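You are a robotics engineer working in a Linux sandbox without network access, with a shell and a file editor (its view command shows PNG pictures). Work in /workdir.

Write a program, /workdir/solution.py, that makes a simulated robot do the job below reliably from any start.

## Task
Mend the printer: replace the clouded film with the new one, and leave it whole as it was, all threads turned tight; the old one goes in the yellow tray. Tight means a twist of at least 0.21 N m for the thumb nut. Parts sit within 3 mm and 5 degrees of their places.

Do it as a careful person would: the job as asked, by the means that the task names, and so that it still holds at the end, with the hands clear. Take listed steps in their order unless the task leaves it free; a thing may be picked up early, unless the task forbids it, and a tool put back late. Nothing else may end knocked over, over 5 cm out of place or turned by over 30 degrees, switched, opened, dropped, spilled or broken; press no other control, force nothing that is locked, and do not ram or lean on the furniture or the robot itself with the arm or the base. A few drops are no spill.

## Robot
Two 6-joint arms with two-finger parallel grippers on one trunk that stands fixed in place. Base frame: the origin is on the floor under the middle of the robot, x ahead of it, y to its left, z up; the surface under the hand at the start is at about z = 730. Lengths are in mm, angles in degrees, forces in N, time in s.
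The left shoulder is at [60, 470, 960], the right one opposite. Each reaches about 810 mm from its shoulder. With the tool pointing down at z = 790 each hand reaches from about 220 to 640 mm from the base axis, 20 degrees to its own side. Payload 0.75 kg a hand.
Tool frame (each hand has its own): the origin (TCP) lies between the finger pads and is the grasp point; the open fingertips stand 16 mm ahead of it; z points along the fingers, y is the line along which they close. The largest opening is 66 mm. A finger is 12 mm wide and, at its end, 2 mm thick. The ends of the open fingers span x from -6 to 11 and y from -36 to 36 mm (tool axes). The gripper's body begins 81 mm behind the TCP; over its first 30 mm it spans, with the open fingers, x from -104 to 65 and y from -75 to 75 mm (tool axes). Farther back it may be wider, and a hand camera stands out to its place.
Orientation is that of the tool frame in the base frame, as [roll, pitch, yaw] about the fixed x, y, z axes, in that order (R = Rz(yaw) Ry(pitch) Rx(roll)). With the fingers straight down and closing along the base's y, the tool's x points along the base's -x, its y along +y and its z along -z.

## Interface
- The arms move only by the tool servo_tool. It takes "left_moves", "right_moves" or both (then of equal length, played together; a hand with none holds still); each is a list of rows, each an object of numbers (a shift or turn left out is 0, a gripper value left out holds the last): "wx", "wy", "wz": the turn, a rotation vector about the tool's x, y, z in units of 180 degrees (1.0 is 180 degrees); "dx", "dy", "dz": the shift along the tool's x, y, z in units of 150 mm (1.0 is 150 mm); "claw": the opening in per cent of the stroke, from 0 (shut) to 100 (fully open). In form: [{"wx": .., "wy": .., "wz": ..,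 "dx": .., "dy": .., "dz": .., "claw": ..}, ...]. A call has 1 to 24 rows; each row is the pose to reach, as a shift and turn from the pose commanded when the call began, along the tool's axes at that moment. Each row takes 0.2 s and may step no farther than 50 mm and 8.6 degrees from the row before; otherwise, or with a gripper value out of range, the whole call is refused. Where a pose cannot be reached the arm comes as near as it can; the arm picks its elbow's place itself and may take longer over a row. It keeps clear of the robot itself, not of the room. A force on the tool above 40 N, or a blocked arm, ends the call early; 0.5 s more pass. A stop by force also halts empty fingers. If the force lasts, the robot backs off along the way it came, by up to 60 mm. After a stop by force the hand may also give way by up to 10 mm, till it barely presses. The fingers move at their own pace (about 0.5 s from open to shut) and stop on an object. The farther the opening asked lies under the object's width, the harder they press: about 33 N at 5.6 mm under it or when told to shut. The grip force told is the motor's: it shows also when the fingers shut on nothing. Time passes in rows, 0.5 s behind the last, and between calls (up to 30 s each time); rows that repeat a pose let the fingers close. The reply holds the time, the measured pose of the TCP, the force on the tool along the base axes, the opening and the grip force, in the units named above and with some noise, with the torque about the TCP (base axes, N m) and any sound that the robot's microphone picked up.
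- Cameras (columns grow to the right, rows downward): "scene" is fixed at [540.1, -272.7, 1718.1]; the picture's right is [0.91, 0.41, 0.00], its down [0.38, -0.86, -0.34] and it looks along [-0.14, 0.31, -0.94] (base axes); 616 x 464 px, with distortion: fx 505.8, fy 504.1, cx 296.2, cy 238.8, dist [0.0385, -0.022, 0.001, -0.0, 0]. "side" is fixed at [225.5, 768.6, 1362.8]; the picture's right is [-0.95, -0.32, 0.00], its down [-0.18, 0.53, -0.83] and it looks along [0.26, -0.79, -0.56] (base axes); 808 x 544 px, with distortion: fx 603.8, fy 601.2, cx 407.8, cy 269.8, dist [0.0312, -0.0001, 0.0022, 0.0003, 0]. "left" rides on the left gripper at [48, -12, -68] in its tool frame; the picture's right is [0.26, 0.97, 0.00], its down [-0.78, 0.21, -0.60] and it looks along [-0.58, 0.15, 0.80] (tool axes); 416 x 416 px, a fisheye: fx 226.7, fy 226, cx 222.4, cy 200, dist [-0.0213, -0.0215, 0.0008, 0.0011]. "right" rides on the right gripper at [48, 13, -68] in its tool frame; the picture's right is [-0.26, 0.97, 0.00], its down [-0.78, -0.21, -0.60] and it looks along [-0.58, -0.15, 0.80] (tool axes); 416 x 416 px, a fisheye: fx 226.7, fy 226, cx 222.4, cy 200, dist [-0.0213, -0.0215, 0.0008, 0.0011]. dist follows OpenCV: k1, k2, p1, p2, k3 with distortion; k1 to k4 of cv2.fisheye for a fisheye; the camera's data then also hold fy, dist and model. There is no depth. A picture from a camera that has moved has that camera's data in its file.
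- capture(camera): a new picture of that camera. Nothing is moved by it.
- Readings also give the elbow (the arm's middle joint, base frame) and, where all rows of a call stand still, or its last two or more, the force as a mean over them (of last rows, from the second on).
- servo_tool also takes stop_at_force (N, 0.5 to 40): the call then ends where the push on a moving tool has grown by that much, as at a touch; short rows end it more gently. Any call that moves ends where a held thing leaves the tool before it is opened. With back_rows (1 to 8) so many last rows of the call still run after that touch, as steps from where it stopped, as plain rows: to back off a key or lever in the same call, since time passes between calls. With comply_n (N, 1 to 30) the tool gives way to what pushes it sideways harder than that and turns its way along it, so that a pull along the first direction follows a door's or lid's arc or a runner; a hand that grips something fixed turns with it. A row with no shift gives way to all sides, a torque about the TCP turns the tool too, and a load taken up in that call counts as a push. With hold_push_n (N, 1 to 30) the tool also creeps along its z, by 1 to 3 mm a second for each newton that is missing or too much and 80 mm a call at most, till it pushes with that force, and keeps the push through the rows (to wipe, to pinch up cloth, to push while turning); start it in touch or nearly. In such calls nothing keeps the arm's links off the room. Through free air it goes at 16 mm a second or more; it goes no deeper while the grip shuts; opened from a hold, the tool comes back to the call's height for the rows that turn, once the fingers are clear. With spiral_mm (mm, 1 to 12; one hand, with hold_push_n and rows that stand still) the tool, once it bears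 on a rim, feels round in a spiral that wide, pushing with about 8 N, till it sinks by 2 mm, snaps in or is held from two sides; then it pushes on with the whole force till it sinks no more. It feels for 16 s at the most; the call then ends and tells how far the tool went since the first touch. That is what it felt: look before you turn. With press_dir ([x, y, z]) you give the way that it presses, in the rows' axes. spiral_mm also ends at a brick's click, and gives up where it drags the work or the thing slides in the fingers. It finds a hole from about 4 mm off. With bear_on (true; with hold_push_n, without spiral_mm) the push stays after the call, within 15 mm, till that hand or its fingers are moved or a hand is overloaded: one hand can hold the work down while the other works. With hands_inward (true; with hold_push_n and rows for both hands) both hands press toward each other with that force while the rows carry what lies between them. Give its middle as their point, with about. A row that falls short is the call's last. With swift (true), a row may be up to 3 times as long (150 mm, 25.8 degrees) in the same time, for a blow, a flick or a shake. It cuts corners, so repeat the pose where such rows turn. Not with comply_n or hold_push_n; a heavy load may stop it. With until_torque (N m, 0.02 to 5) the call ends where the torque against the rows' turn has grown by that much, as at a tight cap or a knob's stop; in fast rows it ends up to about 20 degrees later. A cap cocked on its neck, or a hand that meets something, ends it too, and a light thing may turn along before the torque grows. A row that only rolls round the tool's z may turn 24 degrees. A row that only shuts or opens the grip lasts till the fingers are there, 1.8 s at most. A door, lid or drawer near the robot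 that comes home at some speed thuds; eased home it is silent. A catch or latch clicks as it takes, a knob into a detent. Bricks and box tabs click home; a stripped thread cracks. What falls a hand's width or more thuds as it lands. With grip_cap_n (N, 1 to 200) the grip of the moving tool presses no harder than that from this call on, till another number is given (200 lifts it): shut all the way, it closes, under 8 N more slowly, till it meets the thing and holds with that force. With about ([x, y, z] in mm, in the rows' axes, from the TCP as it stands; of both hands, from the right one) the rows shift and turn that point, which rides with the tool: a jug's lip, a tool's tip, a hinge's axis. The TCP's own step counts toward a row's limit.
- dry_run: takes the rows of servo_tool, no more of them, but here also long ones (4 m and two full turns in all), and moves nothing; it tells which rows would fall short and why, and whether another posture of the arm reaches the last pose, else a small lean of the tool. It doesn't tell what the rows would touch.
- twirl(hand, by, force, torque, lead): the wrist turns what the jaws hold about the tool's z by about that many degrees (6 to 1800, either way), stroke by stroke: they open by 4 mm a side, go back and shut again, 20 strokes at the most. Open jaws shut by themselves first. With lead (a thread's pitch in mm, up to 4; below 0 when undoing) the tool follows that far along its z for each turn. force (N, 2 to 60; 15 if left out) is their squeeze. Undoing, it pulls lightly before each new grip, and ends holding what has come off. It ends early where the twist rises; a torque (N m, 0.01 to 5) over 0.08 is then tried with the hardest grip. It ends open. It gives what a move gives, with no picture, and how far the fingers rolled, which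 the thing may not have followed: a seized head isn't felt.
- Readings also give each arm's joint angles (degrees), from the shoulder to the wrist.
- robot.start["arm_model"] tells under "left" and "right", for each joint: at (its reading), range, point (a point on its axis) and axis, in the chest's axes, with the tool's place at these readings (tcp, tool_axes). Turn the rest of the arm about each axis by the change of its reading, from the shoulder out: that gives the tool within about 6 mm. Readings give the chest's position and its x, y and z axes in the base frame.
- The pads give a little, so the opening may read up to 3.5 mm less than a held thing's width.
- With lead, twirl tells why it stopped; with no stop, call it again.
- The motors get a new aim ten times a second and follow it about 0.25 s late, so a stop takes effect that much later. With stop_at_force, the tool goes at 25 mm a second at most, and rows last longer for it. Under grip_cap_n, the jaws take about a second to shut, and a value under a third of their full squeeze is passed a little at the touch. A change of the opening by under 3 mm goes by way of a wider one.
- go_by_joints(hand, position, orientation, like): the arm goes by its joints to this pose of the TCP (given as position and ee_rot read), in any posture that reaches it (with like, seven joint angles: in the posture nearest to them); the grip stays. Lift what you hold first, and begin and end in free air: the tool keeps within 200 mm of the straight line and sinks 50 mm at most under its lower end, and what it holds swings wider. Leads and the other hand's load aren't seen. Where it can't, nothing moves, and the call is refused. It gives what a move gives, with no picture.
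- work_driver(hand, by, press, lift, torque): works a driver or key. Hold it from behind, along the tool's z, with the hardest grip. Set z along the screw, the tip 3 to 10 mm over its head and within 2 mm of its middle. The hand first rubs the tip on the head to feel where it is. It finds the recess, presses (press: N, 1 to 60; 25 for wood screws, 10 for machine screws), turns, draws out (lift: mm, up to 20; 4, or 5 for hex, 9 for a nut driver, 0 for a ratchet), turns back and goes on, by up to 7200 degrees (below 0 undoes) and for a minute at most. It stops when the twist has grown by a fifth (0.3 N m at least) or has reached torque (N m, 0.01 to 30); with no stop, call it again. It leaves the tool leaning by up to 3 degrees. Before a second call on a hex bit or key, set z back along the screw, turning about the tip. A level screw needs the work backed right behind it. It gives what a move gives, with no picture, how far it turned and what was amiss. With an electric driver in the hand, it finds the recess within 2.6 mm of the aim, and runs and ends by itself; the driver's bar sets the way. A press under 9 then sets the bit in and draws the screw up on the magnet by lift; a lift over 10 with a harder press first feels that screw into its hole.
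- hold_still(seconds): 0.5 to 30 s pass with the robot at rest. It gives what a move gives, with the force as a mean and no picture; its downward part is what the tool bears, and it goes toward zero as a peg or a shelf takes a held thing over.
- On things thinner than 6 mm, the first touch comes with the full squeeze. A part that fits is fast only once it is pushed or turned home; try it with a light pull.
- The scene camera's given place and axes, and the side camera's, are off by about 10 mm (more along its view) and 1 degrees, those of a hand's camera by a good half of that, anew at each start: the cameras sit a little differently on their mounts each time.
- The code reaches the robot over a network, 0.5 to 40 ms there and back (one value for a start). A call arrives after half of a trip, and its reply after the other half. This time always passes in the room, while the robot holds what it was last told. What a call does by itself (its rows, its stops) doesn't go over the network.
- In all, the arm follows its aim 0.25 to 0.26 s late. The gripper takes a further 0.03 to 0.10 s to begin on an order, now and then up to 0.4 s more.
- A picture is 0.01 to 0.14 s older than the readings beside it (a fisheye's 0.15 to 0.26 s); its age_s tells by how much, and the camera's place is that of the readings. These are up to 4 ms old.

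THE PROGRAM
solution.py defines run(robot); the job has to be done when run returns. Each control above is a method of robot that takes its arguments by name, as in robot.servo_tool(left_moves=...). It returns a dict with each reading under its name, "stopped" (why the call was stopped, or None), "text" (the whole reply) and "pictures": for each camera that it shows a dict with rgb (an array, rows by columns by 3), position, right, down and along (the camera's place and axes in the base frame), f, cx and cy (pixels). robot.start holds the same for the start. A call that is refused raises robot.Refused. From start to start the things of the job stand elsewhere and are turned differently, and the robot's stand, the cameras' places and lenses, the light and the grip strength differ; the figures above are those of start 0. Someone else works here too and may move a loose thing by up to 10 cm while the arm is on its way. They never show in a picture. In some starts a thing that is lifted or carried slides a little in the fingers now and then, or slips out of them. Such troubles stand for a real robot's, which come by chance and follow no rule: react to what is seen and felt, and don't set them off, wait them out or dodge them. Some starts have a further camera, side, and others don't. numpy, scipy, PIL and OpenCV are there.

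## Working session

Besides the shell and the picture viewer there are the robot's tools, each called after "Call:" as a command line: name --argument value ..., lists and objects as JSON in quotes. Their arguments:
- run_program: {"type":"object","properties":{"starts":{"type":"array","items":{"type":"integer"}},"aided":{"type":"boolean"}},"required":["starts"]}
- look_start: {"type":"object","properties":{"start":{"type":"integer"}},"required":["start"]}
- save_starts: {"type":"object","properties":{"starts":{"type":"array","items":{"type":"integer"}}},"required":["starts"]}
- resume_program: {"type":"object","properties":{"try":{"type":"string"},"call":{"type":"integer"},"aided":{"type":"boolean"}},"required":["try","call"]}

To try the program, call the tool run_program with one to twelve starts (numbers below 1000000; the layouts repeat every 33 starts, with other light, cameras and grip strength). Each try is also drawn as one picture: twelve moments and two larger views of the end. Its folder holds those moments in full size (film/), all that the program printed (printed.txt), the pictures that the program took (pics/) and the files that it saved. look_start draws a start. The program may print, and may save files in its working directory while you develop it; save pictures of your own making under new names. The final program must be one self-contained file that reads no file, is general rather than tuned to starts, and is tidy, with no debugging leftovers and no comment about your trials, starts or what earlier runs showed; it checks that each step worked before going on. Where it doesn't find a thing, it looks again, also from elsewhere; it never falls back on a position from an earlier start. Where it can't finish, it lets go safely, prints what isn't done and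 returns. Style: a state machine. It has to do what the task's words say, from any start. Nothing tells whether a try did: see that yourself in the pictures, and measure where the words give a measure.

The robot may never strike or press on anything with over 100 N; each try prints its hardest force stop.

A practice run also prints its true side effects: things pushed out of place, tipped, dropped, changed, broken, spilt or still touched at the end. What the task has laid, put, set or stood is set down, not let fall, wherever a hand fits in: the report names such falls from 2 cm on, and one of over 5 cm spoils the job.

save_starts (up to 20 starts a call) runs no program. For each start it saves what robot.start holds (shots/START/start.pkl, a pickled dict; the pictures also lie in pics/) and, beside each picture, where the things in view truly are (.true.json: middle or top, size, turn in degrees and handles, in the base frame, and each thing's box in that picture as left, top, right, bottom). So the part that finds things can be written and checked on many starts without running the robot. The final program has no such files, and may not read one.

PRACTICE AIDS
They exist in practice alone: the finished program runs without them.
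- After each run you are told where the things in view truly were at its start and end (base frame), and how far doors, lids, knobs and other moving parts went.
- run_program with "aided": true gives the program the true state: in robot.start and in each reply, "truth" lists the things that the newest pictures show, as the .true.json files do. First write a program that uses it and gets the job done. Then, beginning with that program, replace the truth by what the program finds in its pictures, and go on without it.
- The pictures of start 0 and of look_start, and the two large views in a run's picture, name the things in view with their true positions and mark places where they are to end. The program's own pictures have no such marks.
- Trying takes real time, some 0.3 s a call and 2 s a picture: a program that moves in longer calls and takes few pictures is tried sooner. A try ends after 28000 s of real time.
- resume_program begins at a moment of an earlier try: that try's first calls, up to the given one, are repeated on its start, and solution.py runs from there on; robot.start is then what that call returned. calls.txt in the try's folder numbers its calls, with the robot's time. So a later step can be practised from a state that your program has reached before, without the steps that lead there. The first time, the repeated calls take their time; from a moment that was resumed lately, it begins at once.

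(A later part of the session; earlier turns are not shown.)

View /tmp/ends.png

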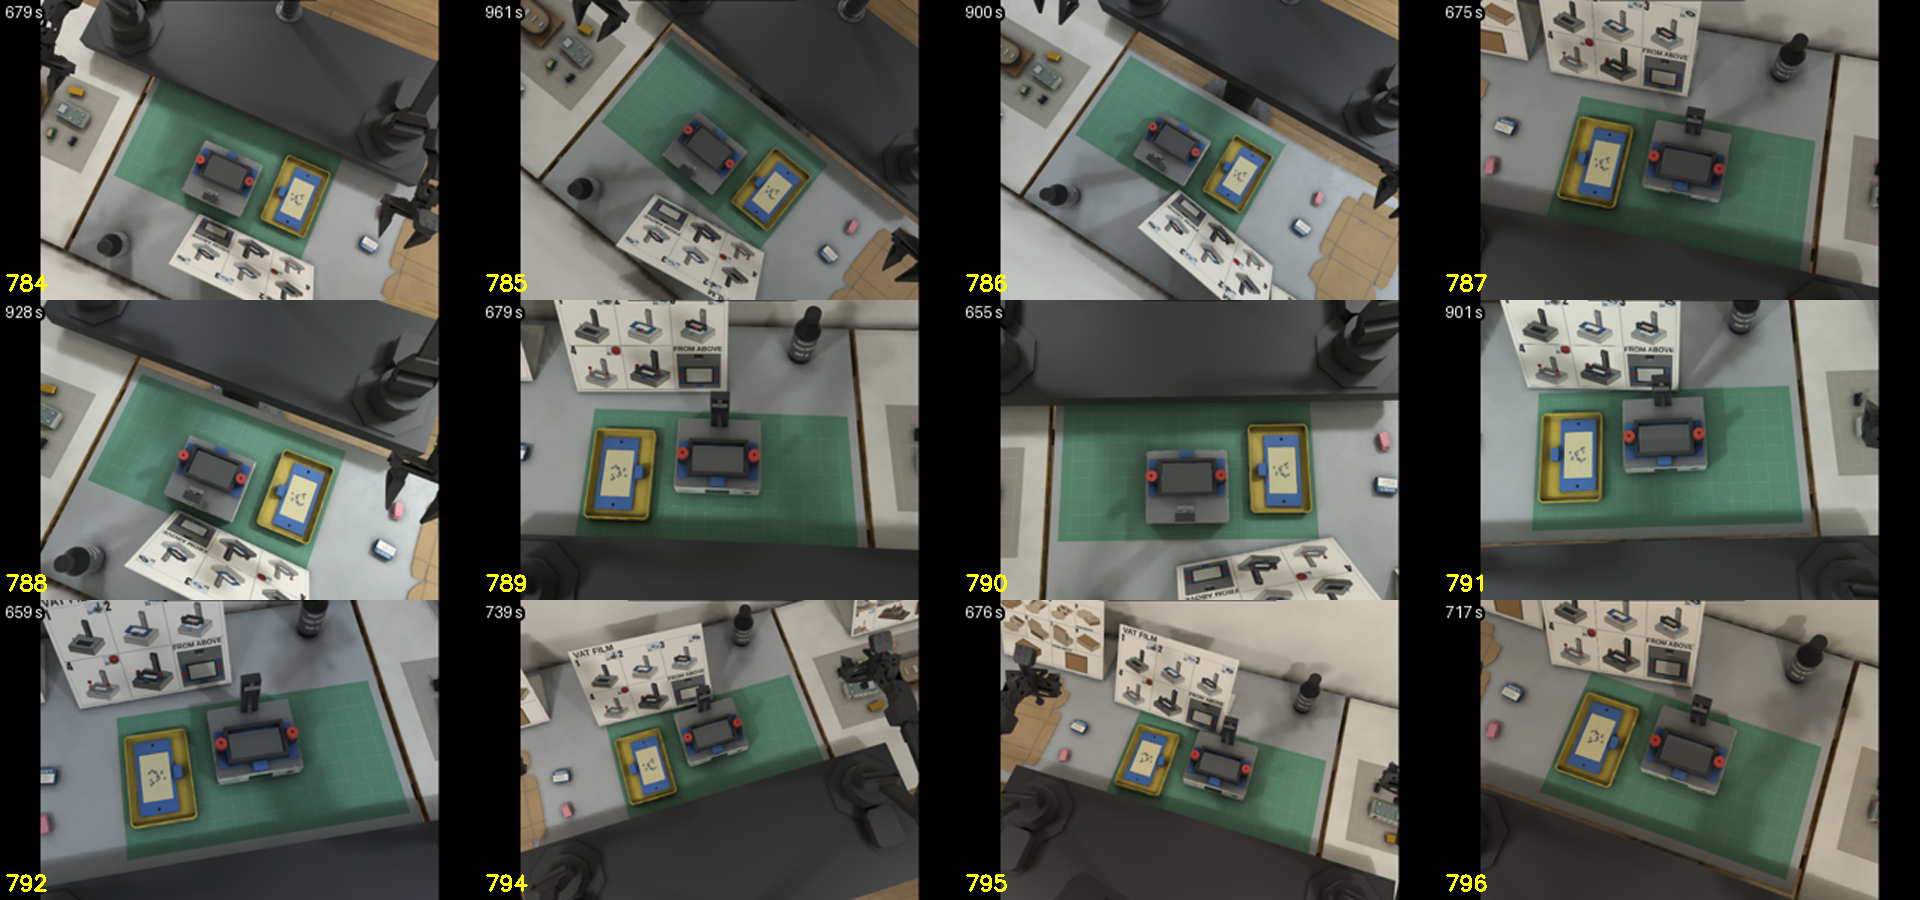

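View /tmp/x.png

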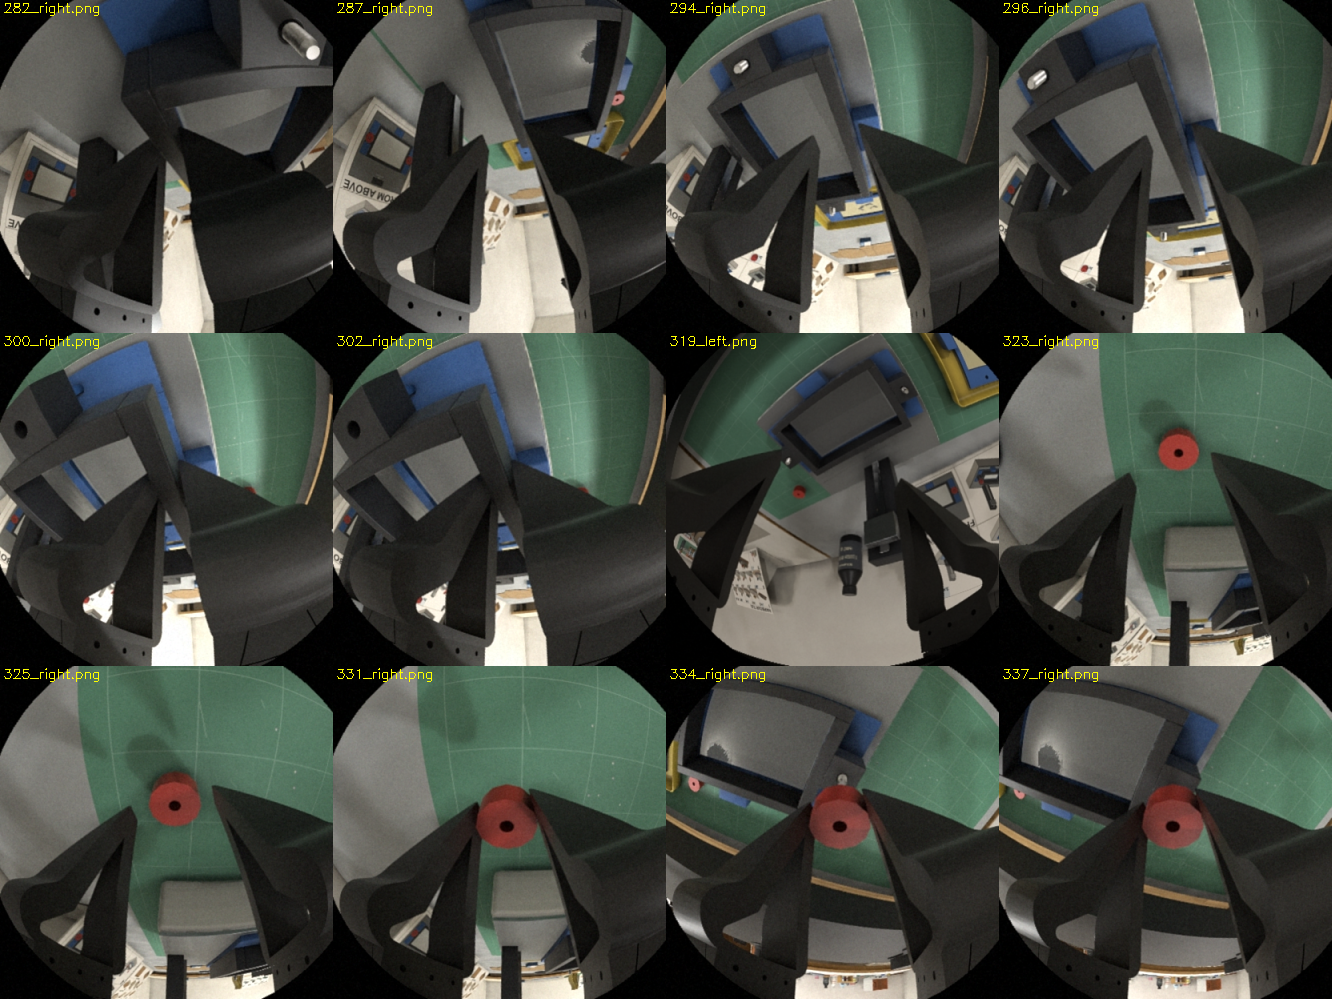

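```bash
cd /workdir && cmp solution.py old/final_h.py && echo same; grep -cE "LOG|trace|DBG|checkpoint|pickle|open\(|truth" solution.py; for f in $(grep -l "not mended" runs/0{29,40,46,49,52,56,60,61,63}_start*/printed.txt); do echo == $f; uniq $f | head -4 | cut -c1-120; done; ls -d runs/0{29,40,46,49,52,56,60,61}_start* | wc -l
```

```text
same
0
== runs/040_start702/printed.txt
pick: stopped in row 4 (left hand): the force on the tool passed its limit at 40 N (the readings are from after the stop
pick: the left thumb nut has moved
pick: there is no way to move the left thumb nut
The printer is not mended.
== runs/056_start750/printed.txt
pick: the printer is not where it was
find_printer: the printer is not in sight
The printer is not mended.
Not done: the clouded film is not laid in the tray.
== runs/060_start770/printed.txt
pick: the clouded film does not show in the hand
mount: the printer is not where it was
The printer is not mended.
Not done: the clouded film is not laid in the tray.
96
```

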